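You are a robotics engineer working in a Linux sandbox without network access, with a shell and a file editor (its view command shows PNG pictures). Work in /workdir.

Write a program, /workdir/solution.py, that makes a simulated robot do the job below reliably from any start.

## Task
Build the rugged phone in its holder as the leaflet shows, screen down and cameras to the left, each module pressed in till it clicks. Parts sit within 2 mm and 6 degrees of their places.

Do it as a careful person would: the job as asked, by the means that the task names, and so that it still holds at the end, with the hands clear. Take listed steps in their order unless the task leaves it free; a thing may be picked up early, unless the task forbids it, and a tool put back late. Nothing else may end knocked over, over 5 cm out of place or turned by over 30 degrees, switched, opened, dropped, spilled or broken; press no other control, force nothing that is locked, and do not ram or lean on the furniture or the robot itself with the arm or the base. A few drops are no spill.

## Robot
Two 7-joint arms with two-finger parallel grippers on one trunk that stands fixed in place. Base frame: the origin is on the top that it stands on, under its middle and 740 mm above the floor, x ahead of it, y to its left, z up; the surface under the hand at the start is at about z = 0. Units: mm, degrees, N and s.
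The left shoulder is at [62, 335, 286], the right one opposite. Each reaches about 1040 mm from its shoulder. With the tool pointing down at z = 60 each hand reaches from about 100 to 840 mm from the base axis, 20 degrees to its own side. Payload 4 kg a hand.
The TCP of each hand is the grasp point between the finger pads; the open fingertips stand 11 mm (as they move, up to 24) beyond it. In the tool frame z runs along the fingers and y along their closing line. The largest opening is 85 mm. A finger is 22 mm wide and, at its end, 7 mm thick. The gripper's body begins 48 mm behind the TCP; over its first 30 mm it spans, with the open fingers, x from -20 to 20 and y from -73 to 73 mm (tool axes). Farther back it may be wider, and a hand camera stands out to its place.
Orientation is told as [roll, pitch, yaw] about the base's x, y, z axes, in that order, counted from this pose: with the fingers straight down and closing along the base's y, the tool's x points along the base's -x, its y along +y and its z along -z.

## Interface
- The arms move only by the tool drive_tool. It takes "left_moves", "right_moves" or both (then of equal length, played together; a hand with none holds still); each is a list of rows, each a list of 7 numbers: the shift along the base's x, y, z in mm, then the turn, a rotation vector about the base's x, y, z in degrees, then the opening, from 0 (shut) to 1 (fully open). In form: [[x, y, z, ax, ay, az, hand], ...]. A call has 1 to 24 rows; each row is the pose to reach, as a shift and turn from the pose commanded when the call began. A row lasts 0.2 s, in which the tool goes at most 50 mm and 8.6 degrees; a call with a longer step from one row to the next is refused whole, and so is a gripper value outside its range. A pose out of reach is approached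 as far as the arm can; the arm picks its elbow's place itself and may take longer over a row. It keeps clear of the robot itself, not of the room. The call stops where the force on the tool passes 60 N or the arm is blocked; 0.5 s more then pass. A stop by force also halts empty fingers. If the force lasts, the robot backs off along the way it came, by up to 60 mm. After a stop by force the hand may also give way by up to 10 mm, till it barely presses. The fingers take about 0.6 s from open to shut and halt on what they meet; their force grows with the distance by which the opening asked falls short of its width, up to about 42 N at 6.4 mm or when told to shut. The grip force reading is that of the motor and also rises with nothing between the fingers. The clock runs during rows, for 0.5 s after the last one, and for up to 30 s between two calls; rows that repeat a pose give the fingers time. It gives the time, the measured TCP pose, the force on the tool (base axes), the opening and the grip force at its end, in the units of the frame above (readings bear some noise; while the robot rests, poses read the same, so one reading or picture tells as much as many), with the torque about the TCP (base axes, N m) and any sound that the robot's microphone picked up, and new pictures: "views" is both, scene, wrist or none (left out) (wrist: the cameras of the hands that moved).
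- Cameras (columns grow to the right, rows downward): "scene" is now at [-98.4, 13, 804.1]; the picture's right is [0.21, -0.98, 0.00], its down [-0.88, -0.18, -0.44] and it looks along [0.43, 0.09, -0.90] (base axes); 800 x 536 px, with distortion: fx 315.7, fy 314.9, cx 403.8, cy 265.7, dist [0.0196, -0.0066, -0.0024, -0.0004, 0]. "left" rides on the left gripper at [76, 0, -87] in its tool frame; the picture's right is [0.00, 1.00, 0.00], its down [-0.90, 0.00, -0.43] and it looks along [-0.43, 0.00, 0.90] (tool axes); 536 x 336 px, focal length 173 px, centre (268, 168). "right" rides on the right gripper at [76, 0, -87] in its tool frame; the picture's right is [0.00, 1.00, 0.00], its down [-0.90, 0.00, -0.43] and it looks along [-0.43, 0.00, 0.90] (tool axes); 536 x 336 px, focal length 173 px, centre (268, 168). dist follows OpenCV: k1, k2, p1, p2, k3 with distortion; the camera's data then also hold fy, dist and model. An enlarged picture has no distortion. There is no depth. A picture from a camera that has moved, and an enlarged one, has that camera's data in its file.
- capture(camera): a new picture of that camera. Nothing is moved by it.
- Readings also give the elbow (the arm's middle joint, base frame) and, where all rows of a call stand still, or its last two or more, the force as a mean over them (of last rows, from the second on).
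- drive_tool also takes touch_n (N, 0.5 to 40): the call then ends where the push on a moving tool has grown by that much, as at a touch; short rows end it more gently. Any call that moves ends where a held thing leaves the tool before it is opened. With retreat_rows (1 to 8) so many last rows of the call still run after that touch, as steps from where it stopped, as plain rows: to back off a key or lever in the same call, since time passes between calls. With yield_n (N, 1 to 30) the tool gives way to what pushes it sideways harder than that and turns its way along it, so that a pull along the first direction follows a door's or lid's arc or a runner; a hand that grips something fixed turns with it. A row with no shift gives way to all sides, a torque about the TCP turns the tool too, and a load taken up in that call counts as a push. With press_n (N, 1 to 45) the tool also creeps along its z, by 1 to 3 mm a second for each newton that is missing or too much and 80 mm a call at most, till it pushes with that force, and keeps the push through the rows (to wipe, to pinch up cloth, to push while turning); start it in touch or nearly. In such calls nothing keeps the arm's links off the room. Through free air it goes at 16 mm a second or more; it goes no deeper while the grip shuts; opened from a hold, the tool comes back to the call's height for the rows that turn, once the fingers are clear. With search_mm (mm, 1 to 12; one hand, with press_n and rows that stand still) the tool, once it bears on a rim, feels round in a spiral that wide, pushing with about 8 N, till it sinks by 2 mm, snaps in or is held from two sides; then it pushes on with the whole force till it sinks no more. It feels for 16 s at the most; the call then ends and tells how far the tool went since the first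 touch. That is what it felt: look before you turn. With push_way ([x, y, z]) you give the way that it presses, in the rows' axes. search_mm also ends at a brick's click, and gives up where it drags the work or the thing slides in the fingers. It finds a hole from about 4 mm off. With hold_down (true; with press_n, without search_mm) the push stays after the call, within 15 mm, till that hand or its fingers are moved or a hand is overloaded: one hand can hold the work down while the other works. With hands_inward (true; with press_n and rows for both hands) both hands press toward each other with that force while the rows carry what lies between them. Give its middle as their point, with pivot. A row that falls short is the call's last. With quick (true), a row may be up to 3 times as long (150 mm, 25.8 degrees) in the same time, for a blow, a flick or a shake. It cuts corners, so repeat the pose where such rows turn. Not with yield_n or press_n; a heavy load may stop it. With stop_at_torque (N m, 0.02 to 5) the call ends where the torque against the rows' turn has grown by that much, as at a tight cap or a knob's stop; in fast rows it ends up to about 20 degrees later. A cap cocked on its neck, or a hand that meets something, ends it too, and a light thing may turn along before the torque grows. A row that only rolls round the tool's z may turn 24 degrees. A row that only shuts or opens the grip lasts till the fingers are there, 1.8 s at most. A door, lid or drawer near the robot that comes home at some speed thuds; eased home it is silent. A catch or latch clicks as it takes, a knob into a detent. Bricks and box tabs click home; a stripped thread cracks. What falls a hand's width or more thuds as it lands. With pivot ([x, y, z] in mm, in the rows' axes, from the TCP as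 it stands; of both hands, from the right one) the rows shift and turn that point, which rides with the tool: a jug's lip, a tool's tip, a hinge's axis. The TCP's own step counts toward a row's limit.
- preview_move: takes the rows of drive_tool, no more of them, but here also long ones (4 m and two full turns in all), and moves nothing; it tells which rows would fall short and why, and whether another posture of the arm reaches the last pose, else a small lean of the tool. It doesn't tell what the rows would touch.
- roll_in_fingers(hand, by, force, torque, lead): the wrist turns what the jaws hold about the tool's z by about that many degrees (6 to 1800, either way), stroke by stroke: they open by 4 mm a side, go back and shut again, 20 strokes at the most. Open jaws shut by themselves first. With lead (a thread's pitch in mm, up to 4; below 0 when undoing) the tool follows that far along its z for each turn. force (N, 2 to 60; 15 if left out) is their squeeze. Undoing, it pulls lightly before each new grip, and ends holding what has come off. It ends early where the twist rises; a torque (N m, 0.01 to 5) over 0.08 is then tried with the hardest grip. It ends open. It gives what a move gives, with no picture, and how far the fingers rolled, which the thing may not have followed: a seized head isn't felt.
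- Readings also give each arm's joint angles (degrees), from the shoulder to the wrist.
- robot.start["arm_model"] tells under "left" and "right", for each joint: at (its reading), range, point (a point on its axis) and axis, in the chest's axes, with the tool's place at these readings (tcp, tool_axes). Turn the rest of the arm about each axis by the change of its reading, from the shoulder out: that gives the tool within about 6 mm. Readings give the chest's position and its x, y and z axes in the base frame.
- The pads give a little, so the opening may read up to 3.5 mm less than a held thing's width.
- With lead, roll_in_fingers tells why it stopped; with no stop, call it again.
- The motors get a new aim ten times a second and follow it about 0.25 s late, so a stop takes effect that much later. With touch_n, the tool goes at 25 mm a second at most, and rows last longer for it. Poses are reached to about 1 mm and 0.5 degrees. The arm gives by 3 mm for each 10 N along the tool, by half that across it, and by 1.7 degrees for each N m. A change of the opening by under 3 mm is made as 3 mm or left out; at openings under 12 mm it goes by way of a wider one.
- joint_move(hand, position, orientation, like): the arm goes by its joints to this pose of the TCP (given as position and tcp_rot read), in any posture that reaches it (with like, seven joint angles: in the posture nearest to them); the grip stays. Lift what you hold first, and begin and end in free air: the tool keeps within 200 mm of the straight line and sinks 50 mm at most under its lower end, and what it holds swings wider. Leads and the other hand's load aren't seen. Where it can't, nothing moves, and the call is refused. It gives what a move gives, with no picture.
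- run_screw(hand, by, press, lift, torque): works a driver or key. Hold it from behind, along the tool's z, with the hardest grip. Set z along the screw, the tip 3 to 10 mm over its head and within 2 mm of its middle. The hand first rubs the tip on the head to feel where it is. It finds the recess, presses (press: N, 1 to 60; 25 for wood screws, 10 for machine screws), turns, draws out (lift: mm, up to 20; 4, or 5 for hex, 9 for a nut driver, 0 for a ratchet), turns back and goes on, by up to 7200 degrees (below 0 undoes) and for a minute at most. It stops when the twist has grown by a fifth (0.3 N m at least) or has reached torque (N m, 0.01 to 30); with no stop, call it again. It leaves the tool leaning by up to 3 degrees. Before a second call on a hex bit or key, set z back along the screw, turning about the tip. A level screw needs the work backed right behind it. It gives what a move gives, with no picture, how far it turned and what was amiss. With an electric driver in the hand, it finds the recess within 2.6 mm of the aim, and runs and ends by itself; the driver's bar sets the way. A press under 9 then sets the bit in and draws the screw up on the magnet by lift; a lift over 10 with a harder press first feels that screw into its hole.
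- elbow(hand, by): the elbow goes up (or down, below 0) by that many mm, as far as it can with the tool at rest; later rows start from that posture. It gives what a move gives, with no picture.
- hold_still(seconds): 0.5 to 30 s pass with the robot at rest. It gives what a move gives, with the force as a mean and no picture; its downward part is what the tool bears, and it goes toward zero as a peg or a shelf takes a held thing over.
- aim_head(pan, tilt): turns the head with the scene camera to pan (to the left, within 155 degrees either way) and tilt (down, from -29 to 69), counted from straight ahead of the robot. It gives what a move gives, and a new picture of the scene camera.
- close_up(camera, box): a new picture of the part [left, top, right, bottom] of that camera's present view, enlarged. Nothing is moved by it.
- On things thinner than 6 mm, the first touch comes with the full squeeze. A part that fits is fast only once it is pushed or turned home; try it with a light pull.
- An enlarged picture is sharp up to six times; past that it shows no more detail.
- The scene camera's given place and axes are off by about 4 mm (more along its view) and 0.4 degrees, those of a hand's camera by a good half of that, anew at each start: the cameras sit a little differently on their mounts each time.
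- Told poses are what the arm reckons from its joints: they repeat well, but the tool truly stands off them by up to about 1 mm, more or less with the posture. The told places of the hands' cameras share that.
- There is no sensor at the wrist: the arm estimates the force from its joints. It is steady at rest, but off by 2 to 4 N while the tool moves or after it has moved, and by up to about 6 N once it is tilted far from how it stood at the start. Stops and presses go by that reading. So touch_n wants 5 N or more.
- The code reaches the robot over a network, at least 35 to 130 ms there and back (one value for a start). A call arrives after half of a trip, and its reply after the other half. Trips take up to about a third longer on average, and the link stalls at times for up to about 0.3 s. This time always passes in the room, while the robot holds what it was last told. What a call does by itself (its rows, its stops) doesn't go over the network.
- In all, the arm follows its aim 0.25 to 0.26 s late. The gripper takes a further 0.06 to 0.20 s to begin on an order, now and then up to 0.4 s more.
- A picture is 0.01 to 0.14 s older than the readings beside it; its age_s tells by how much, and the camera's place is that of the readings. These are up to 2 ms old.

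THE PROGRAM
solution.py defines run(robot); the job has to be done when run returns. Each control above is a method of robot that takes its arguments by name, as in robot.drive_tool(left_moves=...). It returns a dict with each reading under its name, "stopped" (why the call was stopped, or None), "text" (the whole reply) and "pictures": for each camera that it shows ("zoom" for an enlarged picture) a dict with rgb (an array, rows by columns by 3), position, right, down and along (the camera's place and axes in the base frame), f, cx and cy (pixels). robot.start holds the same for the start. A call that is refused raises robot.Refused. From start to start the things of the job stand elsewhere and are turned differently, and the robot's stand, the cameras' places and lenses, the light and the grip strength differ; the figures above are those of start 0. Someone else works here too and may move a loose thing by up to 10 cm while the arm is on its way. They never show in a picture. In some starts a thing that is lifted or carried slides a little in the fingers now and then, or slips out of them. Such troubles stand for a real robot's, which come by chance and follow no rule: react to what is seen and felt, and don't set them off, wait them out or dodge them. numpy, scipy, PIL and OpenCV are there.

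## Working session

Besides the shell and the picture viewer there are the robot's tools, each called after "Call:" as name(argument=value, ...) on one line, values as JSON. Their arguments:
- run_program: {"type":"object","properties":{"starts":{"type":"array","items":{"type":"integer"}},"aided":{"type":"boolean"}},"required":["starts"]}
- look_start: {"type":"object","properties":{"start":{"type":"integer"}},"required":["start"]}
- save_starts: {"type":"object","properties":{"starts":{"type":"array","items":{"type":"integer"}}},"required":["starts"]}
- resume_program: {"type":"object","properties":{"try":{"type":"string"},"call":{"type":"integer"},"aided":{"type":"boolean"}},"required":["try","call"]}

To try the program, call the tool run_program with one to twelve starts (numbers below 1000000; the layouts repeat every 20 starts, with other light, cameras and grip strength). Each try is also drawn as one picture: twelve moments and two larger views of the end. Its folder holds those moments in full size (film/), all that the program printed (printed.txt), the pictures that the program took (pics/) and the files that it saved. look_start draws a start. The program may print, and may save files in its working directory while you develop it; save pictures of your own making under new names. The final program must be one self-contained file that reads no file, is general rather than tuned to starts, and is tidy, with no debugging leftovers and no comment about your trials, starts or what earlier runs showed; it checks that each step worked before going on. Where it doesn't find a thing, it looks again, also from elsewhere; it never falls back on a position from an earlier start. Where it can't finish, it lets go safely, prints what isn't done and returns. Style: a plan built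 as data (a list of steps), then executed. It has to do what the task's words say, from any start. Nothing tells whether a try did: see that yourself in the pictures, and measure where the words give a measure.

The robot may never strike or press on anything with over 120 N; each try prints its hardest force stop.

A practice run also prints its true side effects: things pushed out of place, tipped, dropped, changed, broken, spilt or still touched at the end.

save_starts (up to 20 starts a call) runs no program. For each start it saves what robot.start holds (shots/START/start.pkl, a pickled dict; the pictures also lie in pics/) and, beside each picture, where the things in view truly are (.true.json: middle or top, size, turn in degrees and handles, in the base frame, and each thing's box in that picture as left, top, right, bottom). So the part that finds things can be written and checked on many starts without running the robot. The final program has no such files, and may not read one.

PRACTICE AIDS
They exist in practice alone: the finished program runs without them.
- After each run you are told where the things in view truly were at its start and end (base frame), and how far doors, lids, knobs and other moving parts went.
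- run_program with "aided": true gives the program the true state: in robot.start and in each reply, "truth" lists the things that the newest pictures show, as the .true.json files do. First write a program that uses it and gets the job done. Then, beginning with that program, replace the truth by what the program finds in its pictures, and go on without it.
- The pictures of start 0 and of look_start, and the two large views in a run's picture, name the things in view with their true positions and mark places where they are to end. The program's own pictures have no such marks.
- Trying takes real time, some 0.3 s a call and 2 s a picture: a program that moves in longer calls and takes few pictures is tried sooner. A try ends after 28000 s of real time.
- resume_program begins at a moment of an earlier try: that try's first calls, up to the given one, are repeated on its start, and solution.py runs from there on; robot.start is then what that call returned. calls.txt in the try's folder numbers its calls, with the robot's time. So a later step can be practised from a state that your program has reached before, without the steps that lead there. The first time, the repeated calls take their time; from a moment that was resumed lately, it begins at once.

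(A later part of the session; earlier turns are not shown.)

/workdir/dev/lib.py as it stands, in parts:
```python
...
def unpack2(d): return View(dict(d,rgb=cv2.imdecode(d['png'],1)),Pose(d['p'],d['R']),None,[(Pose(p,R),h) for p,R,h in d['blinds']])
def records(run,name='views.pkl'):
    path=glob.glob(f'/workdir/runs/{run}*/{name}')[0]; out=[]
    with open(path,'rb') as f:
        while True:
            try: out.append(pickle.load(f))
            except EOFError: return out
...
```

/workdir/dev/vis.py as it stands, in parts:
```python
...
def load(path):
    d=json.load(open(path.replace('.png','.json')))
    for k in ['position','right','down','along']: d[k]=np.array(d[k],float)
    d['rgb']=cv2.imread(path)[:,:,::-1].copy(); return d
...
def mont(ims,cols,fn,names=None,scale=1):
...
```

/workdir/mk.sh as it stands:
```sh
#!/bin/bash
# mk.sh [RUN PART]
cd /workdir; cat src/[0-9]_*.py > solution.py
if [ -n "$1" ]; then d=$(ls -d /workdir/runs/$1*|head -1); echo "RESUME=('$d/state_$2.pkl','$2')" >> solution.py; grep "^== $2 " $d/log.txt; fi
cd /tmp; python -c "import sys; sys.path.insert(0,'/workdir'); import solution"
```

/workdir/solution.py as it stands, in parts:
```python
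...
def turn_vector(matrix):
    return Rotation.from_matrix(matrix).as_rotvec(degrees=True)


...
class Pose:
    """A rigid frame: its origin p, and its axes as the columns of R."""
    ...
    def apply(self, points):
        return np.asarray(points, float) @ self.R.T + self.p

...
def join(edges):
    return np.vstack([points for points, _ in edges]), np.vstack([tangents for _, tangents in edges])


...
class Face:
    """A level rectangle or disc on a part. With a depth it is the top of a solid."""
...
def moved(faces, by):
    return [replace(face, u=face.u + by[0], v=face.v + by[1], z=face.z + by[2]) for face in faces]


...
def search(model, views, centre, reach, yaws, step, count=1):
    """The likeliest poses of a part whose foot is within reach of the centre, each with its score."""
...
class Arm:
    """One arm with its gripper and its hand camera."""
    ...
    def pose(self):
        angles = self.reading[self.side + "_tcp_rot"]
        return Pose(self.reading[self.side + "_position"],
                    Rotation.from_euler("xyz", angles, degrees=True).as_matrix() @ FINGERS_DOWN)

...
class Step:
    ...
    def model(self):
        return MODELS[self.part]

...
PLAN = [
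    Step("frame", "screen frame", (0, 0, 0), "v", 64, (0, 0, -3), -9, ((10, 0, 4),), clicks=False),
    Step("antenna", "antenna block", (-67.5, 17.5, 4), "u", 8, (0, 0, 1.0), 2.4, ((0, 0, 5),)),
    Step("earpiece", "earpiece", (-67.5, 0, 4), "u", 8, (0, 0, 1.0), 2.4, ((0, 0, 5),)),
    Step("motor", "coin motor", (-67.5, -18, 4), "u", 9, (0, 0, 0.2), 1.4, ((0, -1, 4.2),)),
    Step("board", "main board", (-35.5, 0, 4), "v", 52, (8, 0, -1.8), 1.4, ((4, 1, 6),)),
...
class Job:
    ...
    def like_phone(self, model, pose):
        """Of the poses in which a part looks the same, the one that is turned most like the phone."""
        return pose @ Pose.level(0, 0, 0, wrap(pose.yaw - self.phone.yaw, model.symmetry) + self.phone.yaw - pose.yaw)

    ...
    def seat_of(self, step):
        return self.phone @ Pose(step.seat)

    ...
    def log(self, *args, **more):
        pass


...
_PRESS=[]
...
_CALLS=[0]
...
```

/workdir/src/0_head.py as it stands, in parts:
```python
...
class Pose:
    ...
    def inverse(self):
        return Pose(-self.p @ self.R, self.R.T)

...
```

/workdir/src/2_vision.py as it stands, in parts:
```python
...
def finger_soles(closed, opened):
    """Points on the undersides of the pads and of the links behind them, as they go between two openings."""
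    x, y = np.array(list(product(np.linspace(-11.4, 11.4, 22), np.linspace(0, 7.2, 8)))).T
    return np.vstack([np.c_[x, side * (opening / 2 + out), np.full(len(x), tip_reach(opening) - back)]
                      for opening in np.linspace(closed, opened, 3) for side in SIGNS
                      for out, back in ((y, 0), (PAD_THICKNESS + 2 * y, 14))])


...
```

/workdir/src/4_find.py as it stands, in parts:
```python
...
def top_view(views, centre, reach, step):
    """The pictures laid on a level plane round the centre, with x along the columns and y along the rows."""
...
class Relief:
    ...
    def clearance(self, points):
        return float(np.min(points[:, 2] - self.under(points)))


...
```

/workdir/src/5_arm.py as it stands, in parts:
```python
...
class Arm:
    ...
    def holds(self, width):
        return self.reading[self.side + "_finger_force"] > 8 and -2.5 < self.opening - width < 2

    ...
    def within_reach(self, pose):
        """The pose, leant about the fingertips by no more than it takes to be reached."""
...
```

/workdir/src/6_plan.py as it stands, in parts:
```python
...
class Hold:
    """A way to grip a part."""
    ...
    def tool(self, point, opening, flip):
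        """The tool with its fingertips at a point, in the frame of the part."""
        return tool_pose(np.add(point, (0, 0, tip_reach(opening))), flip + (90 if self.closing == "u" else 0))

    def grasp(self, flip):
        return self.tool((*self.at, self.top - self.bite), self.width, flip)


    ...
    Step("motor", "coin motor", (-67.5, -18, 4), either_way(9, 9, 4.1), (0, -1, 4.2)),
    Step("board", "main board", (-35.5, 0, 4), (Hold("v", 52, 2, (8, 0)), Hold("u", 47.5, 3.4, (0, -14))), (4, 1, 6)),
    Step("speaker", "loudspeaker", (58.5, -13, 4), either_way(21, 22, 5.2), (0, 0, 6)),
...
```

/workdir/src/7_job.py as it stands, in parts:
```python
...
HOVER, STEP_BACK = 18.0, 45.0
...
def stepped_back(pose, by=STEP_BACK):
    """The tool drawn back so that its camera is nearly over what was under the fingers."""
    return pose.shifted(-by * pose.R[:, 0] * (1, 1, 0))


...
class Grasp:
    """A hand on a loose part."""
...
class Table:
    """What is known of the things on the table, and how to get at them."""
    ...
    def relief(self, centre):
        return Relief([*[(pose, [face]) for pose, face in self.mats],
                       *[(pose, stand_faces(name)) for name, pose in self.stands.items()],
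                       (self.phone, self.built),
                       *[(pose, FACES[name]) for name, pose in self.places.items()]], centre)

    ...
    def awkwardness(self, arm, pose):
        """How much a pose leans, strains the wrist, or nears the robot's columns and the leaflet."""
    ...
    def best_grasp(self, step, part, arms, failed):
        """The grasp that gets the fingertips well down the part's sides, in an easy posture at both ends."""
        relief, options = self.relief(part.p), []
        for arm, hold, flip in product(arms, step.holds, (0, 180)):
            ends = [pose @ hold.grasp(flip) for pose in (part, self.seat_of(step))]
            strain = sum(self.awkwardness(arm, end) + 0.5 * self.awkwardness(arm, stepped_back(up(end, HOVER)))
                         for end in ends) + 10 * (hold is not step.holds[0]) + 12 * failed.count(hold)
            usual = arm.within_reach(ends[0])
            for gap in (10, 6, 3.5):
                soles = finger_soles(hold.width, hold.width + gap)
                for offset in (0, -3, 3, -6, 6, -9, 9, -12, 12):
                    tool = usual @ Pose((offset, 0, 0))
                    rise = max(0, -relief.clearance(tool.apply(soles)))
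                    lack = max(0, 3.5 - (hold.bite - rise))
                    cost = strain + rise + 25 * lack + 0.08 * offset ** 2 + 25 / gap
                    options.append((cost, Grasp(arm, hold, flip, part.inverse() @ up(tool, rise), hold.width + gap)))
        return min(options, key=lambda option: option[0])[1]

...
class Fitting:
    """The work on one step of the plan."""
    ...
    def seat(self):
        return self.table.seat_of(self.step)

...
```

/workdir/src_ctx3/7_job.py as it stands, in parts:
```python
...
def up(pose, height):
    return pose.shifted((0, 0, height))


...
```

```bash
cd /workdir; cat > src/9_debug.py <<'E'
# ---- DEBUG
import pickle, time as _time, traceback as _tb
np.set_printoptions(precision=2, suppress=True, linewidth=200)
_F=open('log.txt','w'); _T0=_time.time(); _PRESS=[]; _CALLS=[0]
def _p(*a):
    if _PRESS: _F.write('\n'); _PRESS.clear()
    _F.write(' '.join(map(str,a))+'\n'); _F.flush()
_print=print
def print(*a): _p('PRINT',*a)
def _pack(v): return dict(png=cv2.imencode('.png',v.rgb)[1],f=v.f,cx=v.centre[0],cy=v.centre[1],p=v.camera.p,R=v.camera.R,blinds=[(b.p,b.R,h) for b,h in v.blinds])
def _s(x):
    if isinstance(x,Pose):
        r=turn_vector(x.R); return '[%.2f %.2f %.2f | %.1f %.1f %.1f]'%(*x.p,*r) if np.linalg.norm(r)<90 else '[%.2f %.2f %.2f | t%.1f]'%(*x.p,180-x.tilt)
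    if isinstance(x,tuple): return ' '.join(map(_s,x))
    if isinstance(x,float): return '%.2f'%x
    return str(x)
def _log(self,tag,step,arm,views=(),pose=None,support=None,extra=None,model=None):
    r=arm.reading
    if tag=='press':
        _F.write(('%s press [%.1f %.1f] '%(step.part,*extra[0].p[:2]) if _PRESS[-1:]!=[step.part] else '')+'%.1f:%.0f%s '%(extra[0].p[2],extra[1],r.get('heard') or '')); _PRESS.append(step.part); return
    _p(f"{r['time_s']:.0f}",step.part,tag,arm.side[0],
       '' if pose is None else '(%.1f %.1f %.2f y%.1f t%.1f) s=%.2f'%(*pose.p,pose.yaw,pose.tilt,support),'' if extra is None else _s(extra),
       '' if views else 'w%.1f g%.0f F%s'%(arm.opening,r[arm.side+'_finger_force'],np.round(r[arm.side+'_wrist_force']).astype(int)))
    if views:
        with open('views.pkl','ab') as f:
            pickle.dump(dict(t=r['time_s'],tag=tag,part=step.part,side=arm.side,views=[_pack(v) for v in views],p=pose.p,R=pose.R,support=support,tool=(views[-1].tool.p,views[-1].tool.R),opening=arm.opening,faces=[tuple(vars(x).values()) for x in (model or step.model).faces]),f)
Table.log=_log
_survey=Table.survey
def _survey2(self):
    _survey(self)
    _p('survey',round(_time.time()-_T0),'phone',_s(self.phone),len(self.mats),len(self.places),{n:(*np.round(p.p[:2]).astype(int).tolist(),round(p.yaw)) for n,p in self.places.items()})
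Table.survey=_survey2
_hits=Table.hits
def _hits2(self,names,areas):
    with open('scans.pkl','ab') as f: pickle.dump(dict(names=names,areas=[([_pack(v) for v in V],c,r) for V,c,r in areas]),f)
    out=_hits(self,names,areas)
    if len(names)==1: _p('HITS',names[0],[(*np.round(p.p[:2]).astype(int).tolist(),round(p.yaw)) for n,p in out[:5]])
    return out
Table.hits=_hits2
_P=lambda x:(x.p,x.R)
_init=Fitting.__init__
def _init2(self,table,step):
    pickle.dump(dict(call=_CALLS[0],phone=_P(table.phone),places={n:_P(x) for n,x in table.places.items()},stands={n:_P(x) for n,x in table.stands.items()},
        mats=[(_P(p),tuple(vars(f).values())) for p,f in table.mats],start={k:v for k,v in table.arms[0].robot.start.items()},
        arms=[dict(aim=_P(a.aim),mount=_P(a.mount),opening_aim=a.opening_aim,told={k:_P(v) for k,v in a.told_mounts.items()},parked=a.parked,reading={k:v for k,v in a.reading.items() if k!='pictures'}) for a in table.arms]),open(f'state_{step.part}.pkl','wb'))
    _p('==',step.part,'call',_CALLS[0],'real',round(_time.time()-_T0))
    _init(self,table,step)
Fitting.__init__=_init2
RESUME=None
_run=run
def run(robot):
    state=None
    if RESUME:
        state=pickle.load(open(RESUME[0],'rb')); _CALLS[0]=state['call']
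        k=[s.part for s in PLAN].index(RESUME[1]); done=[s.part for s in PLAN[:k]]
        def restore(self):
            Arm.park=_park
            self.phone=Pose(*state['phone']); self.places={n:Pose(*x) for n,x in state['places'].items()}; self.stands={n:Pose(*x) for n,x in state['stands'].items()}
            self.mats=[(Pose(*p),Face(*f)) for p,f in state['mats']]
            for a,d in zip(self.arms,state['arms']):
                a.aim=Pose(*d['aim']); a.mount=Pose(*d['mount']); a.opening_aim=d['opening_aim']; a.told_mounts={k:Pose(*v) for k,v in d['told'].items()}; a.parked=d['parked']; a.reading=d['reading']
            for s in PLAN[:k]: self.built+=moved(s.model.faces,s.seat)
        Table.survey=restore; _park=Arm.park; Arm.park=Arm.calibrate=lambda self:None
        _co=Fitting.carry_out
        Fitting.__init__=lambda self,table,step: setattr(self,'step',step) if step.part in done else _init2(self,table,step)
        Fitting.carry_out=lambda self: None if self.step.part in done else _co(self)
    class Spy:
        start=state['start'] if state else robot.start
        def __getattr__(self,k):
            v=getattr(robot,k)
            if k=='Refused' or not callable(v): return v
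            def call(**a):
                _CALLS[0]+=1
                try: r=v(**a)
                except robot.Refused as e:
                    _p('REFUSED',k,str(e)[:200]); raise
                names=[f.name for f in _tb.extract_stack()]
                if r.get('stopped') or 'reach' in r['text'] or 'short' in r['text']: _p('STOPPED',r.get('time_s'),k,names[-6:-1],str(r['stopped'])[:70] if r['stopped'] else r['text'].split('\n')[-1][:200],[np.round(r[h+'_position']) for h in('left','right') if r[h+'_position'][2]<300])
                if r.get('heard') and (r['heard']!='snap' or 'press' not in names): _p('HEARD',r['heard'],'call',_CALLS[0],names[-5:-1])
                return r
            return call
    _run(Spy()); _p('END real',round(_time.time()-_T0))
E
./mk.sh; cat > dev/sum.py <<'E'
"""sum.py RUNPREFIX: anomalies per run"""
import sys,glob,re
for d in sorted(sum([glob.glob(f'/workdir/runs/{a}*') for a in sys.argv[1:]],[])):
    L=open(d+'/log.txt').read().split('\n'); parts=[l.split()[1] for l in L if l.startswith('== ')]
    snaps=sum('snap' in l for l in L)
    print('##',d.split('/')[-1],len(parts),'parts',snaps,'snaps',[l for l in L if l.startswith('END')] or 'NO END')
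    for l in L:
        show=l.startswith(('PRINT','STOPPED','HEARD','REFUSED','HITS','DROP'))
        m=re.search(r'\[(\S+) (\S+) (\S+) \| (\S+) (\S+) (\S+)\]',l); s=re.search(r's=(\S+)',l)
        if m and (' in hand ' in l or ' seated ' in l):
            v=[abs(float(x)) for x in m.groups()]
            show|=max(v[:2])>(1.5 if ' in hand ' in l else 1.1) or max(v[3:])>3.5
        if s and float(s.group(1))<0.62: show=True
        if l.startswith('survey') and ' 2 20 {' not in l: l=l[:l.index('{')]; show=True
        if show: print('  ',l[:170])
E
python - <<'E'
# offline check of the planner on a saved state
import sys,os,time; os.chdir('/tmp'); sys.path.insert(0,'/workdir')
import solution as S, pickle, numpy as np
st=pickle.load(open('/workdir/runs/015_start15/state_frame.pkl','rb'))
class R: start=st['start']
arms=[S.Arm(R,h) for h in('left','right')]; T=S.Table(arms); T.phone=S.Pose(*st['phone']); T.places={n:S.Pose(*x) for n,x in st['places'].items() if n!='holder'}; T.stands=dict(T.places)
for step in S.PLAN:
    t=time.time(); part=T.like_phone(step.model,T.places.pop(step.part)); g=T.best_grasp(step,part,arms,[])
    home=T.seat_of(step)@g.tool
    c=T.relief(home.p).clearance(home.apply(S.finger_soles(g.hold.width,g.hold.width+5)))
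    print(step.part,g.arm.side,g.hold.closing,g.flip,S._s(g.tool),g.opening,'release %.1f'%max(1.5,.4-c),'%.2fs'%(time.time()-t))
    T.built+=S.moved(step.model.faces,step.seat)
E
```

```text
frame right v 0 [0.00 0.00 14.83 | t0.0] 74 release 1.5 0.02s
antenna left v 0 [0.00 0.00 25.40 | t0.0] 21 release 1.7 0.03s
earpiece left u 180 [0.00 0.00 25.38 | t0.0] 18 release 1.7 0.03s
motor left u 180 [0.00 0.00 24.49 | t0.0] 19 release 2.6 0.03s
board right v 0 [8.00 0.00 18.62 | t0.0] 62 release 4.7 0.03s
speaker left u 180 [0.00 0.00 25.38 | t0.0] 31 release 1.5 0.03s
charge left v 180 [0.00 0.00 22.24 | t0.0] 32 release 8.3 0.04s
card left u 180 [0.00 -2.00 24.48 | t0.0] 24 release 1.6 0.03s
shield right u 0 [-0.00 3.50 24.48 | t0.0] 24 release 1.6 0.03s
small right u 0 [0.00 0.00 25.49 | t0.0] 19 release 3.2 0.03s
medium left u 180 [0.00 0.00 26.00 | t0.0] 21 release 2.7 0.03s
large left u 180 [0.00 0.00 26.49 | t0.0] 23 release 2.3 0.03s
cell right v 0 [0.00 0.00 23.04 | tnan] 58 release 1.5 0.03s
ribbon right v 0 [0.00 0.00 28.09 | t0.0] 19 release 2.0 0.02s
link left v 180 [-6.00 0.00 27.40 | t0.0] 20 release 1.5 0.02s
coil left u 180 [0.00 -2.00 22.41 | t0.0] 36 release 3.2 0.03s
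cover right v 0 [0.00 0.00 23.83 | t0.0] 74 release 1.5 0.02s
grip right v 0 [0.00 0.00 24.39 | t0.0] 28 release 1.6 0.03s
reader left v 180 [0.00 0.00 24.50 | t0.0] 22 release 1.6 0.03s
window left u 180 [0.00 0.00 24.39 | t0.0] 28 release 1.6 0.03s/workdir/solution.py:75: RuntimeWarning: invalid value encountered in arccos
  return np.degrees(np.arccos(min(1.0, self.R[2, 2])))
```

```bash
cd /workdir; python - <<'E'
p='src/7_job.py'; s=open(p).read()
a=s.index('        relief, options = self.relief(part.p), []'); b=s.index('        return min(options, key=lambda option')
s=s[:a]+'''        seat, options = self.seat_of(step), []
        round_part, round_seat = self.relief(part.p), self.relief(seat.p)
        for arm, hold, flip in product(arms, step.holds, (0, 180)):
            ends = [pose @ hold.grasp(flip) for pose in (part, seat)]
            strain = sum(self.awkwardness(arm, end) + 0.5 * self.awkwardness(arm, stepped_back(up(end, HOVER)))
                         for end in ends) + 20 * (hold is not step.holds[0]) + 15 * failed.count(hold)
            usual = arm.within_reach(ends[0])
            for gap in (10, 6, 3.5):
                soles = finger_soles(hold.width, hold.width + gap)
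                for offset in (0, -3, 3, -6, 6, -9, 9, -12, 12):
                    tool = usual @ Pose((offset, 0, 0))
                    rise = max(0, -round_part.clearance(tool.apply(soles)))
                    tool = part.inverse() @ up(tool, rise)
                    fall = max(1.1, -round_seat.clearance((seat @ tool).apply(soles)))
                    lack = max(0, 3.5 - (hold.bite - rise))
                    cost = strain + 25 * lack + 3 * rise + 2 * fall + 0.08 * offset ** 2 + 50 / gap
                    options.append((cost, Grasp(arm, hold, flip, tool, hold.width + gap)))
'''+s[b:]
open(p,'w').write(s)
p='src/6_plan.py'; s=open(p).read()
s=s.replace('Hold("v", 52, 2, (8, 0))','Hold("v", 52, 2.1, (9, 0))')
open(p,'w').write(s)
p='src/0_head.py'; s=open(p).read()
s=s.replace("np.arccos(min(1.0, self.R[2, 2]))","np.arccos(np.clip(self.R[2, 2], -1, 1))")
open(p,'w').write(s)
E
./mk.sh
```

```text
(no output)
```

Call:
run_program(starts=[0,3,1,9])

```text
start 0: the program ran to its end; ended at 699 s after 545 calls; force stops 0; side effects: none; picture: runs/017_start0/film.png
truly, at the start (base frame, mm): screen frame middle [247.0, -41.0, 16.0], turned -91.0 degrees; antenna block middle [302.0, 216.0, 16.0], turned -111.0 degrees; main board middle [304.0, -188.0, 16.0], turned -88.0 degrees; charge board middle [314.0, 267.0, 16.0], turned -99.0 degrees; loudspeaker middle [157.0, 144.0, 16.0], turned -102.0 degrees; copper shield middle [290.0, 165.0, 15.0], turned -106.0 degrees; card module middle [169.0, 195.0, 15.0], turned -98.0 degrees; large camera middle [241.0, 231.0, 17.0], turned -105.0 degrees; medium camera middle [193.0, 296.0, 16.0], turned -111.0 degrees; small camera middle [277.0, 115.0, 16.0], turned -103.0 degrees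; phone cell middle [220.0, -189.0, 17.0], turned -90.0 degrees; charging coil middle [218.0, -265.0, 14.0], turned -87.0 degrees; red power link middle [228.0, 174.0, 17.0], turned -104.0 degrees; orange bridge ribbon middle [298.0, -292.0, 17.0], turned -91.0 degrees; green back cover middle [460.0, -107.0, 7.0], turned -91.0 degrees; camera window middle [233.0, -327.0, 15.0], turned -85.0 degrees
truly, at the end (base frame, mm): screen frame middle [373.0, -20.0, 23.0], turned -90.0 degrees; earpiece middle [373.0, 47.0, 27.0], turned -90.0 degrees; antenna block middle [391.0, 47.0, 27.0], turned -90.0 degrees; main board middle [373.0, 15.0, 27.0], turned -90.0 degrees; charge board middle [386.0, -79.0, 27.0], turned -89.0 degrees; loudspeaker middle [360.0, -79.0, 27.0], turned -90.0 degrees; copper shield middle [390.0, 11.0, 28.0], turned -90.0 degrees; card module middle [356.0, 11.0, 28.0], turned -90.0 degrees; large camera middle [241.0, 231.0, 17.0], turned -105.0 degrees; medium camera middle [193.0, 296.0, 16.0], turned -111.0 degrees; small camera middle [389.0, 31.0, 29.0], turned -91.0 degrees; phone cell middle [220.0, -189.0, 17.0], turned -90.0 degrees; charging coil middle [218.0, -265.0, 14.0], turned -87.0 degrees; red power link middle [228.0, 174.0, 17.0], turned -104.0 degrees; orange bridge ribbon middle [298.0, -292.0, 17.0], turned -91.0 degrees; green back cover middle [460.0, -107.0, 7.0], turned -91.0 degrees

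start 3: the program ran to its end; ended at 1099 s after 758 calls; force stops 0; side effects: none; picture: runs/017_start3/film.png
truly, at the start (base frame, mm): screen frame middle [186.0, 244.0, 16.0], turned -81.0 degrees; vibration coin motor middle [309.0, 474.0, 15.0], turned -86.0 degrees; earpiece middle [363.0, 535.0, 16.0], turned -89.0 degrees; antenna block middle [432.0, 492.0, 16.0], turned -89.0 degrees; main board middle [290.0, -32.0, 16.0], turned -118.0 degrees; charge board middle [424.0, 544.0, 16.0], turned -77.0 degrees; loudspeaker middle [324.0, 371.0, 16.0], turned -80.0 degrees; copper shield middle [439.0, 441.0, 15.0], turned -84.0 degrees; card module middle [317.0, 423.0, 15.0], turned -76.0 degrees; large camera middle [371.0, 483.0, 17.0], turned -83.0 degrees; medium camera middle [302.0, 526.0, 16.0], turned -89.0 degrees; small camera middle [447.0, 389.0, 16.0], turned -81.0 degrees; phone cell middle [216.0, 9.0, 17.0], turned -120.0 degrees; charging coil middle [176.0, -55.0, 14.0], turned -117.0 degrees; red power link middle [379.0, 426.0, 17.0], turned -82.0 degrees; orange bridge ribbon middle [232.0, -119.0, 17.0], turned -121.0 degrees
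truly, at the end (base frame, mm): screen frame middle [323.0, 180.0, 23.0], turned -90.0 degrees; vibration coin motor middle [305.0, 247.0, 26.0], turned -79.0 degrees; earpiece middle [323.0, 247.0, 27.0], turned -90.0 degrees; antenna block middle [341.0, 247.0, 27.0], turned -91.0 degrees; main board middle [323.0, 215.0, 27.0], turned -90.0 degrees; charge board middle [336.0, 121.0, 27.0], turned -87.0 degrees; loudspeaker middle [310.0, 121.0, 27.0], turned -90.0 degrees; copper shield middle [340.0, 211.0, 28.0], turned -90.0 degrees; card module middle [306.0, 211.0, 28.0], turned -90.0 degrees; large camera middle [306.0, 231.0, 29.0], turned -90.0 degrees; medium camera middle [323.0, 231.0, 29.0], turned -91.0 degrees; small camera middle [339.0, 231.0, 29.0], turned -83.0 degrees; phone cell middle [323.0, 162.0, 28.0], turned -90.0 degrees; charging coil middle [376.0, 157.0, 8.0], turned -124.0 degrees; red power link middle [309.0, 190.0, 29.0], turned -89.0 degrees; orange bridge ribbon middle [335.0, 161.0, 29.0], turned -90.0 degrees

start 1: the program ran to its end; ended at 213 s after 146 calls; force stops 0; side effects: none; picture: runs/017_start1/film.png
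truly, at the start (base frame, mm): screen frame middle [240.0, 130.0, 16.0], turned -67.0 degrees; earpiece middle [274.0, 520.0, 16.0], turned -108.0 degrees; antenna block middle [324.0, 457.0, 16.0], turned -108.0 degrees; main board middle [349.0, -25.0, 16.0], turned -95.0 degrees; charge board middle [334.0, 508.0, 16.0], turned -97.0 degrees; loudspeaker middle [183.0, 379.0, 16.0], turned -100.0 degrees; copper shield middle [314.0, 406.0, 15.0], turned -103.0 degrees; large camera middle [264.0, 469.0, 17.0], turned -102.0 degrees; small camera middle [304.0, 355.0, 16.0], turned -101.0 degrees; phone cell middle [265.0, -17.0, 17.0], turned -96.0 degrees; charging coil middle [254.0, -92.0, 14.0], turned -93.0 degrees; red power link middle [252.0, 412.0, 17.0], turned -102.0 degrees; orange bridge ribbon middle [331.0, -128.0, 17.0], turned -97.0 degrees; green back cover middle [464.0, 255.0, 7.0], turned -73.0 degrees; camera window middle [262.0, -155.0, 15.0], turned -91.0 degrees; fingerprint reader middle [243.0, 367.0, 15.0], turned -107.0 degrees
truly, at the end (base frame, mm): screen frame middle [373.0, 180.0, 23.0], turned -90.0 degrees; earpiece middle [314.0, 466.0, 9.0], turned 109.0 degrees; main board middle [349.0, -25.0, 16.0], turned -95.0 degrees; charge board middle [334.0, 508.0, 16.0], turned -97.0 degrees; loudspeaker middle [183.0, 379.0, 16.0], turned -100.0 degrees; copper shield middle [314.0, 406.0, 15.0], turned -103.0 degrees; large camera middle [264.0, 469.0, 17.0], turned -102.0 degrees; small camera middle [304.0, 355.0, 16.0], turned -101.0 degrees; phone cell middle [265.0, -17.0, 17.0], turned -96.0 degrees; charging coil middle [254.0, -92.0, 14.0], turned -93.0 degrees; red power link middle [252.0, 412.0, 17.0],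 turned -102.0 degrees; orange bridge ribbon middle [331.0, -128.0, 17.0], turned -97.0 degrees; green back cover middle [464.0, 255.0, 7.0], turned -73.0 degrees; camera window middle [262.0, -155.0, 15.0], turned -91.0 degrees; fingerprint reader middle [243.0, 367.0, 15.0], turned -107.0 degrees; orange finger grip middle [383.0, -133.0, 15.0], turned -94.0 degrees

start 9: the program ran to its end; ended at 378 s after 271 calls; force stops 0; side effects: none; picture: runs/017_start9/film.png
truly, at the start (base frame, mm): screen frame middle [138.0, -111.0, 16.0], turned -17.0 degrees; earpiece middle [82.0, 192.0, 16.0], turned -50.0 degrees; antenna block middle [162.0, 202.0, 16.0], turned -49.0 degrees; main board middle [382.0, -242.0, 16.0], turned -83.0 degrees; charge board middle [124.0, 237.0, 16.0], turned -38.0 degrees; loudspeaker middle [156.0, 41.0, 16.0], turned -41.0 degrees; copper shield middle [201.0, 167.0, 15.0], turned -44.0 degrees; card module middle [117.0, 76.0, 15.0], turned -37.0 degrees; large camera middle [121.0, 156.0, 17.0], turned -44.0 degrees; medium camera middle [40.0, 146.0, 16.0], turned -50.0 degrees; small camera middle [239.0, 132.0, 16.0], turned -42.0 degrees; phone cell middle [298.0, -250.0, 17.0], turned -85.0 degrees; charging coil middle [302.0, -326.0, 14.0], turned -82.0 degrees; red power link middle [163.0, 117.0, 17.0], turned -43.0 degrees; orange bridge ribbon middle [385.0, -346.0, 17.0], turned -86.0 degrees; green back cover middle [350.0, 35.0, 7.0], turned -55.0 degrees
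truly, at the end (base frame, mm): screen frame middle [278.0, -33.0, 23.0], turned -45.0 degrees; earpiece middle [230.0, 15.0, 27.0], turned -46.0 degrees; antenna block middle [243.0, 27.0, 27.0], turned -44.0 degrees; main board middle [253.0, -8.0, 27.0], turned -45.0 degrees; charge board middle [124.0, 237.0, 16.0], turned -38.0 degrees; loudspeaker middle [310.0, -84.0, 27.0], turned -45.0 degrees; copper shield middle [201.0, 167.0, 15.0], turned -44.0 degrees; card module middle [117.0, 76.0, 15.0], turned -37.0 degrees; large camera middle [121.0, 156.0, 17.0], turned -44.0 degrees; medium camera middle [40.0, 146.0, 16.0], turned -50.0 degrees; small camera middle [239.0, 132.0, 16.0], turned -42.0 degrees; phone cell middle [298.0, -250.0, 17.0], turned -85.0 degrees; charging coil middle [302.0, -326.0, 14.0], turned -82.0 degrees; red power link middle [163.0, 117.0, 17.0], turned -43.0 degrees; orange bridge ribbon middle [385.0, -346.0, 17.0], turned -86.0 degrees; green back cover middle [350.0, 35.0, 7.0], turned -55.0 degrees
```

```bash
cd /workdir; python dev/sum.py 017 | cut -c1-200
```

```text
## 017_start0 11 parts 9 snaps ['END real 586']
   364 charge in hand r (384.8 -78.2 42.32 y-90.3 t17.5) s=0.70 [-0.29 -0.84 0.35 | -17.6 -0.4 -0.6] 
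   369 charge in hand r (383.3 -78.9 32.84 y-89.7 t12.3) s=0.77 [0.07 -2.08 0.80 | -12.3 -0.3 0.4] 
   370 charge in hand r (386.7 -78.8 41.85 y-90.3 t5.8) s=0.80 [0.03 1.42 0.27 | -5.9 -0.5 -0.6] 
   378 charge seated r (388.8 -79.8 25.00 y-93.6 t0.7) s=0.76 [0.84 3.26 1.00 | -0.6 -0.4 -3.6] 
   385 charge seated r (386.7 -79.0 25.00 y-92.5 t1.9) s=0.69 [0.09 1.19 1.00 | -0.7 1.8 -2.5] 
   392 charge seated r (386.8 -79.1 25.00 y-92.6 t1.7) s=0.70 [0.11 1.32 1.00 | -0.7 1.5 -2.7] 
   PRINT charge board: it lies beside its seat
   PRINT charge board: the fingers missed it
   429 charge seated r (388.2 -78.6 25.00 y-91.2 t0.7) s=0.61 [-0.34 2.67 1.00 | -0.3 0.6 -1.2] 
   435 charge seated r (387.5 -78.7 25.00 y-92.0 t1.8) s=0.48 [-0.28 1.99 1.00 | 0.4 -1.8 -2.0] 
   PRINT charge board: it has not landed on its seat
   PRINT charge board: the fingers missed it
   472 charge seated r (387.6 -78.5 25.00 y-89.1 t3.4) s=0.56 [-0.49 2.07 1.00 | -1.6 -3.0 0.8] 
   PRINT charge board: it has not landed on its seat
   485 charge seated r (387.2 -78.7 25.00 y-91.4 t1.0) s=0.56 [-0.30 1.75 1.00 | -0.3 -0.9 -1.4] 
   PRINT charge board: it has not landed on its seat
   PRINT charge board: the fingers missed it
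   518 charge seated r (386.4 -76.1 25.00 y-89.2 t1.6) s=0.87 [-2.82 0.91 1.00 | 1.6 0.3 0.7] 
   REFUSED joint_move it found no way there; nothing moved
   STOPPED 672.0 drive_tool ['inspect', 'bring', 'travel', 'go', 'drive'] head pan, tilt: [11.9, 63.6] [array([165., 304., 131.])]
   PRINT medium camera: the right arm did not finish a move: out of reach
   REFUSED joint_move it found no way there; nothing moved
   STOPPED 673.8 drive_tool ['inspect', 'bring', 'travel', 'go', 'drive'] head pan, tilt: [11.9, 63.6] [array([164., 305., 132.])]
   PRINT medium camera: the right arm did not finish a move: out of reach
   REFUSED joint_move it found no way there; nothing moved
   STOPPED 675.7 drive_tool ['inspect', 'bring', 'travel', 'go', 'drive'] head pan, tilt: [11.9, 63.6] [array([164., 304., 132.])]
   PRINT medium camera: the right arm did not finish a move: out of reach
   REFUSED joint_move it found no way there; nothing moved
   STOPPED 677.5 drive_tool ['inspect', 'bring', 'travel', 'go', 'drive'] head pan, tilt: [11.9, 63.6] [array([164., 304., 132.])]
   PRINT medium camera: the right arm did not finish a move: out of reach
   REFUSED joint_move it found no way there; nothing moved
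   STOPPED 679.4 drive_tool ['inspect', 'bring', 'travel', 'go', 'drive'] head pan, tilt: [11.9, 63.6] [array([164., 304., 132.])]
   PRINT medium camera: the right arm did not finish a move: out of reach
   REFUSED joint_move it found no way there; nothing moved
   STOPPED 681.2 drive_tool ['inspect', 'bring', 'travel', 'go', 'drive'] head pan, tilt: [11.9, 63.6] [array([164., 304., 132.])]
   PRINT medium camera: the right arm did not finish a move: out of reach
   REFUSED joint_move it found no way there; nothing moved
   STOPPED 683.1 drive_tool ['inspect', 'bring', 'travel', 'go', 'drive'] head pan, tilt: [11.9, 63.6] [array([164., 304., 132.])]
   PRINT medium camera: the right arm did not finish a move: out of reach
   REFUSED joint_move it found no way there; nothing moved
   STOPPED 684.9 drive_tool ['inspect', 'bring', 'travel', 'go', 'drive'] head pan, tilt: [11.9, 63.6] [array([164., 304., 132.])]
   PRINT medium camera: the right arm did not finish a move: out of reach
   REFUSED joint_move it found no way there; nothing moved
   STOPPED 686.8 drive_tool ['inspect', 'bring', 'travel', 'go', 'drive'] head pan, tilt: [11.9, 63.6] [array([164., 304., 132.])]
   PRINT medium camera: the right arm did not finish a move: out of reach
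   REFUSED joint_move it found no way there; nothing moved
   STOPPED 688.6 drive_tool ['inspect', 'bring', 'travel', 'go', 'drive'] head pan, tilt: [11.9, 63.6] [array([164., 304., 132.])]
   PRINT medium camera: the right arm did not finish a move: out of reach
   REFUSED joint_move it found no way there; nothing moved
   STOPPED 690.5 drive_tool ['inspect', 'bring', 'travel', 'go', 'drive'] head pan, tilt: [11.9, 63.6] [array([164., 304., 132.])]
   PRINT medium camera: the right arm did not finish a move: out of reach
   REFUSED joint_move it found no way there; nothing moved
   STOPPED 692.4 drive_tool ['inspect', 'bring', 'travel', 'go', 'drive'] head pan, tilt: [11.9, 63.6] [array([164., 304., 132.])]
   PRINT medium camera: the right arm did not finish a move: out of reach
   PRINT Stopped at the medium camera: it could not be fitted. Not fitted: medium camera, large camera, cell, bridge ribbon, power link, charging coil, back cover, finger gr
## 017_start1 3 parts 1 snaps ['END real 221']
   STOPPED 176.1 drive_tool ['attempt', 'carry', 'sight_phone', 'go', 'drive'] stopped in row 5 (left hand): the held thing left the tool; the comman [array([331., 413.,  67
   PRINT earpiece: the left arm did not finish a move: stopped in row 5 (left hand): the held thing left the tool; the commanded pose is now the measured one
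   HITS earpiece [(332, 502, 83), (341, 500, 172), (212, 532, -85), (264, 470, 78)]
   HITS earpiece [(245, -155, -79), (278, -156, -79), (262, -155, 102), (194, 430, 178)]
   HITS earpiece [(332, 502, 83), (340, 503, 172), (261, 469, 156), (243, 367, 119)]
   PRINT Stopped at the earpiece: it is not to be seen. Not fitted: earpiece, coin motor, main board, loudspeaker, charge board, card module, copper shield, small camera, me
## 017_start3 16 parts 14 snaps ['END real 818']
   367 charge in hand l (338.5 122.2 42.57 y-89.7 t4.1) s=0.95 [-0.12 2.55 0.19 | 4.0 -0.5 0.2] 
   STOPPED 509.4 drive_tool ['attempt', 'carry', 'sight_phone', 'go', 'drive'] stopped in row 3 (left hand): the held thing left the tool; the comman [array([339., 231.,  70
   PRINT small camera: the left arm did not finish a move: stopped in row 3 (left hand): the held thing left the tool; the commanded pose is now the measured one
   HITS small [(339, 230, 8), (305, 248, -8), (333, 112, 0)]
   578 medium in hand l (321.2 231.0 43.98 y-89.6 t4.1) s=0.78 [-0.05 -0.92 0.05 | -4.1 -0.0 0.6] 
   STOPPED 817.3 drive_tool ['attempt', 'carry', 'sight_phone', 'go', 'drive'] stopped in row 9 (left hand): the held thing left the tool; the comman [array([265., 156.,  71
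   PRINT charging coil: the left arm did not finish a move: stopped in row 9 (left hand): the held thing left the tool; the commanded pose is now the measured one
   HITS coil [(269, 144, 95), (343, 213, 88), (312, 118, 0), (307, 213, 91), (307, 232, 0)]
   841 coil first r (268.9 143.0 13.00 y-85.3 t0.0) s=0.44  
   PRINT charging coil: the fingers missed it
   PRINT charging coil: the fingers missed it
   STOPPED 940.5 drive_tool ['attempt', 'carry', 'sight_phone', 'go', 'drive'] stopped in row 10 (right hand): the held thing left the tool; the comm [array([359., 156.,  71
   PRINT charging coil: the right arm did not finish a move: stopped in row 10 (right hand): the held thing left the tool; the commanded pose is now the measured one
   HITS coil [(309, 118, 0), (451, 259, 175), (305, 212, 88), (340, 216, 87)]
   966 coil first r (313.8 121.8 13.00 y-0.0 t0.0) s=0.27  
   PRINT charging coil: it is not where it was seen
   979 coil first r (306.1 208.7 13.00 y-91.7 t0.0) s=0.43  
   980 coil second r (307.6 209.4 16.22 y-90.2 t14.3) s=0.46  
   PRINT charging coil: what lies there is something else
   987 coil first r (340.5 206.4 13.00 y-88.2 t0.0) s=0.41  
   988 coil second r (340.9 208.4 14.74 y-89.9 t9.9) s=0.44  
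   PRINT charging coil: what lies there is something else
   HITS coil [(555, -131, 15), (276, -430, 88), (509, -266, 175), (306, 116, 0), (271, -159, 70)]
   1016 coil first l (567.5 -123.4 13.00 y-164.9 t0.0) s=0.21  
   PRINT charging coil: it is not where it was seen
   1037 coil first r (273.9 -431.1 13.00 y-91.7 t0.0) s=0.36  
   PRINT charging coil: it is not where it was seen
   1048 coil first r (522.8 -266.8 13.00 y-4.9 t0.0) s=0.16  
   PRINT charging coil: it is not where it was seen
   HITS coil [(339, 214, 88), (308, 121, 0), (304, 215, 91), (311, 152, -180), (449, 258, 176)]
   1080 coil first r (340.4 206.4 13.00 y-86.7 t0.0) s=0.41  
   1081 coil second r (339.5 208.7 15.66 y-88.6 t11.8) s=0.42  
   PRINT charging coil: what lies there is something else
   1091 coil first r (310.3 117.6 13.00 y-0.0 t0.0) s=0.31  
   PRINT charging coil: it is not where it was seen
   PRINT Stopped at the charging coil: it could not be fitted. Not fitted: charging coil, back cover, finger grip, fingerprint reader, camera window
## 017_start9 7 parts 5 snaps ['END real 343']
   REFUSED joint_move it found no way there; nothing moved
   STOPPED 349.8 drive_tool ['inspect', 'bring', 'travel', 'go', 'drive'] head pan, tilt: [-8.1, 66.6] [array([139., 246., 146.])]
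   PRINT charge board: the right arm did not finish a move: out of reach
   REFUSED joint_move it found no way there; nothing moved
   STOPPED 351.6 drive_tool ['inspect', 'bring', 'travel', 'go', 'drive'] head pan, tilt: [-8.1, 66.6] [array([138., 246., 146.])]
   PRINT charge board: the right arm did not finish a move: out of reach
   REFUSED joint_move it found no way there; nothing moved
   STOPPED 353.5 drive_tool ['inspect', 'bring', 'travel', 'go', 'drive'] head pan, tilt: [-8.1, 66.6] [array([138., 246., 146.])]
   PRINT charge board: the right arm did not finish a move: out of reach
   REFUSED joint_move it found no way there; nothing moved
   STOPPED 355.3 drive_tool ['inspect', 'bring', 'travel', 'go', 'drive'] head pan, tilt: [-8.1, 66.6] [array([138., 246., 146.])]
   PRINT charge board: the right arm did not finish a move: out of reach
   REFUSED joint_move it found no way there; nothing moved
   STOPPED 357.1 drive_tool ['inspect', 'bring', 'travel', 'go', 'drive'] head pan, tilt: [-8.1, 66.6] [array([138., 246., 146.])]
   PRINT charge board: the right arm did not finish a move: out of reach
   REFUSED joint_move it found no way there; nothing moved
   STOPPED 359.0 drive_tool ['inspect', 'bring', 'travel', 'go', 'drive'] head pan, tilt: [-8.1, 66.6] [array([138., 246., 146.])]
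   PRINT charge board: the right arm did not finish a move: out of reach
   REFUSED joint_move it found no way there; nothing moved
   STOPPED 360.8 drive_tool ['inspect', 'bring', 'travel', 'go', 'drive'] head pan, tilt: [-8.1, 66.6] [array([138., 246., 146.])]
   PRINT charge board: the right arm did not finish a move: out of reach
   REFUSED joint_move it found no way there; nothing moved
   STOPPED 362.6 drive_tool ['inspect', 'bring', 'travel', 'go', 'drive'] head pan, tilt: [-8.1, 66.6] [array([138., 246., 146.])]
   PRINT charge board: the right arm did not finish a move: out of reach
   REFUSED joint_move it found no way there; nothing moved
   STOPPED 364.5 drive_tool ['inspect', 'bring', 'travel', 'go', 'drive'] head pan, tilt: [-8.1, 66.6] [array([138., 246., 146.])]
   PRINT charge board: the right arm did not finish a move: out of reach
   REFUSED joint_move it found no way there; nothing moved
   STOPPED 366.3 drive_tool ['inspect', 'bring', 'travel', 'go', 'drive'] head pan, tilt: [-8.1, 66.6] [array([138., 246., 146.])]
   PRINT charge board: the right arm did not finish a move: out of reach
   REFUSED joint_move it found no way there; nothing moved
   STOPPED 368.1 drive_tool ['inspect', 'bring', 'travel', 'go', 'drive'] head pan, tilt: [-8.1, 66.6] [array([138., 246., 146.])]
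   PRINT charge board: the right arm did not finish a move: out of reach
   REFUSED joint_move it found no way there; nothing moved
   STOPPED 369.9 drive_tool ['inspect', 'bring', 'travel', 'go', 'drive'] head pan, tilt: [-8.1, 66.6] [array([138., 246., 146.])]
   PRINT charge board: the right arm did not finish a move: out of reach
   PRINT Stopped at the charge board: it could not be fitted. Not fitted: charge board, card module, copper shield, small camera, medium camera, large camera, cell, bridge r
```

```bash
cd /workdir/dev; cat > scanshow.py <<'E'
"""scanshow.py RUN:index:x:y:reach ..."""
from lib import *
ims=[];names=[]
for spec in sys.argv[1:]:
    run,k,x,y,reach=spec.split(':'); r=records(run,'scans.pkl')[int(k)]
    V=[unpack2(v) for a in r['areas'] for v in a[0]]
    im,_=top_view(V,np.array([float(x),float(y),10]),float(reach),float(reach)/240)
    ims.append(np.ascontiguousarray(im.transpose(1,0,2)[::-1,::-1]).astype(np.uint8)); names.append(spec+' '+r['names'][0])
mont(ims,min(3,len(ims)),'../pics/a.png',names)
E
python scanshow.py 017_start1:2:314:466:30 017_start3:3:269:144:40 017_start3:4:376:157:40
cat > sum.py <<'E'
"""sum.py RUNPREFIX: anomalies per run"""
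import sys,glob,re
for d in sorted(sum([glob.glob(f'/workdir/runs/{a}*') for a in sys.argv[1:]],[])):
    L=open(d+'/log.txt').read().split('\n'); parts=[l.split()[1] for l in L if l.startswith('== ')]
    snaps=sum('snap' in l for l in L)
    print('##',d.split('/')[-1],len(parts),'parts',snaps,'snaps',[l for l in L if l.startswith('END')] or 'NO END')
    seen={}
    for l in L:
        if l.startswith('== '): seen={}
        show=l.startswith(('PRINT','STOPPED','HEARD','REFUSED','HITS','DROP'))
        m=re.search(r'\[(\S+) (\S+) (\S+) \| (\S+) (\S+) (\S+)\]',l); s=re.search(r's=(\S+)',l)
        if m and (' in hand ' in l or ' seated ' in l):
            v=[abs(float(x)) for x in m.groups()]
            show|=max(v[:2])>(1.5 if ' in hand ' in l else 1.1) or max(v[3:])>3.5
        if s and float(s.group(1))<0.62 and ' first ' not in l: show=True
        if l.startswith('survey') and ' 2 20 {' not in l: l=l[:l.index('{')]; show=True
        if 'left the tool' in l:
            if l.startswith('PRINT'): continue
            l='SLIP '+l.split()[1]+' '+l[l.index('['):l.index(']')+1].replace("'",'')+l[l.rindex('[array'):]
        l=l.split(' Not fitted')[0].replace("'",'').replace('array','')
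        key=re.sub(r'[-\d.]+','',l)[:60]; seen[key]=seen.get(key,0)+1
        if show and seen[key]<=3: print('  ',l[:150])
E
grep -n "coil" ../runs/017_start3/log.txt | sed -n 1,26p | cut -c1-140
```

```text
1:survey 113 phone [321.78 181.50 20.00 | t180.0] 2 20 {'frame': (186, 244, -80), 'cover': (429, 211, -96), 'card': (315, 422, 104), 'link':
152:== coil call 564 real 643
153:804 coil first l (175.9 -54.5 13.00 y-116.0 t0.0) s=0.89  
154:806 coil second l (175.9 -54.8 14.03 y-116.0 t2.0) s=0.73  
155:814 coil gripped l  [0.09 -2.17 22.60 | t0.2] u 36 w26.0 g18 F[ 1  0 -2]
157:PRINT charging coil: the left arm did not finish a move: stopped in row 9 (left hand): the held thing left the tool; the commanded pose 
158:HITS coil [(269, 144, 95), (343, 213, 88), (312, 118, 0), (307, 213, 91), (307, 232, 0)]
159:841 coil first r (268.9 143.0 13.00 y-85.3 t0.0) s=0.44  
160:842 coil second r (269.7 143.0 6.34 y-83.5 t27.0) s=0.97  
161:858 coil first r (268.3 143.0 6.34 y-83.5 t0.0) s=0.84  
162:859 coil second r (269.4 142.8 6.81 y-83.4 t27.3) s=0.96  
163:877 coil gripped r  [0.25 -1.10 25.63 | t0.1] u 36 w22.4 g0 F[-1  1  3]
164:PRINT charging coil: the fingers missed it
165:887 coil first r (268.3 142.8 6.81 y-83.4 t0.0) s=0.84  
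166:889 coil second r (269.6 142.9 6.15 y-83.9 t27.5) s=0.90  
167:906 coil gripped r  [-0.58 -0.19 25.87 | t0.4] u 36 w21.6 g1 F[-1  0  6]
168:PRINT charging coil: the fingers missed it
169:917 coil first r (267.1 145.7 6.15 y-83.9 t0.0) s=0.82  
170:918 coil second r (268.3 145.7 6.55 y-87.2 t27.2) s=0.96  
171:936 coil gripped r  [-0.58 1.13 22.98 | t0.2] u 36 w26.0 g19 F[-1 -1  1]
173:PRINT charging coil: the right arm did not finish a move: stopped in row 10 (right hand): the held thing left the tool; the commanded po
174:HITS coil [(309, 118, 0), (451, 259, 175), (305, 212, 88), (340, 216, 87)]
175:966 coil first r (313.8 121.8 13.00 y-0.0 t0.0) s=0.27  
176:PRINT charging coil: it is not where it was seen
177:979 coil first r (306.1 208.7 13.00 y-91.7 t0.0) s=0.43  
178:980 coil second r (307.6 209.4 16.22 y-90.2 t14.3) s=0.46  
```

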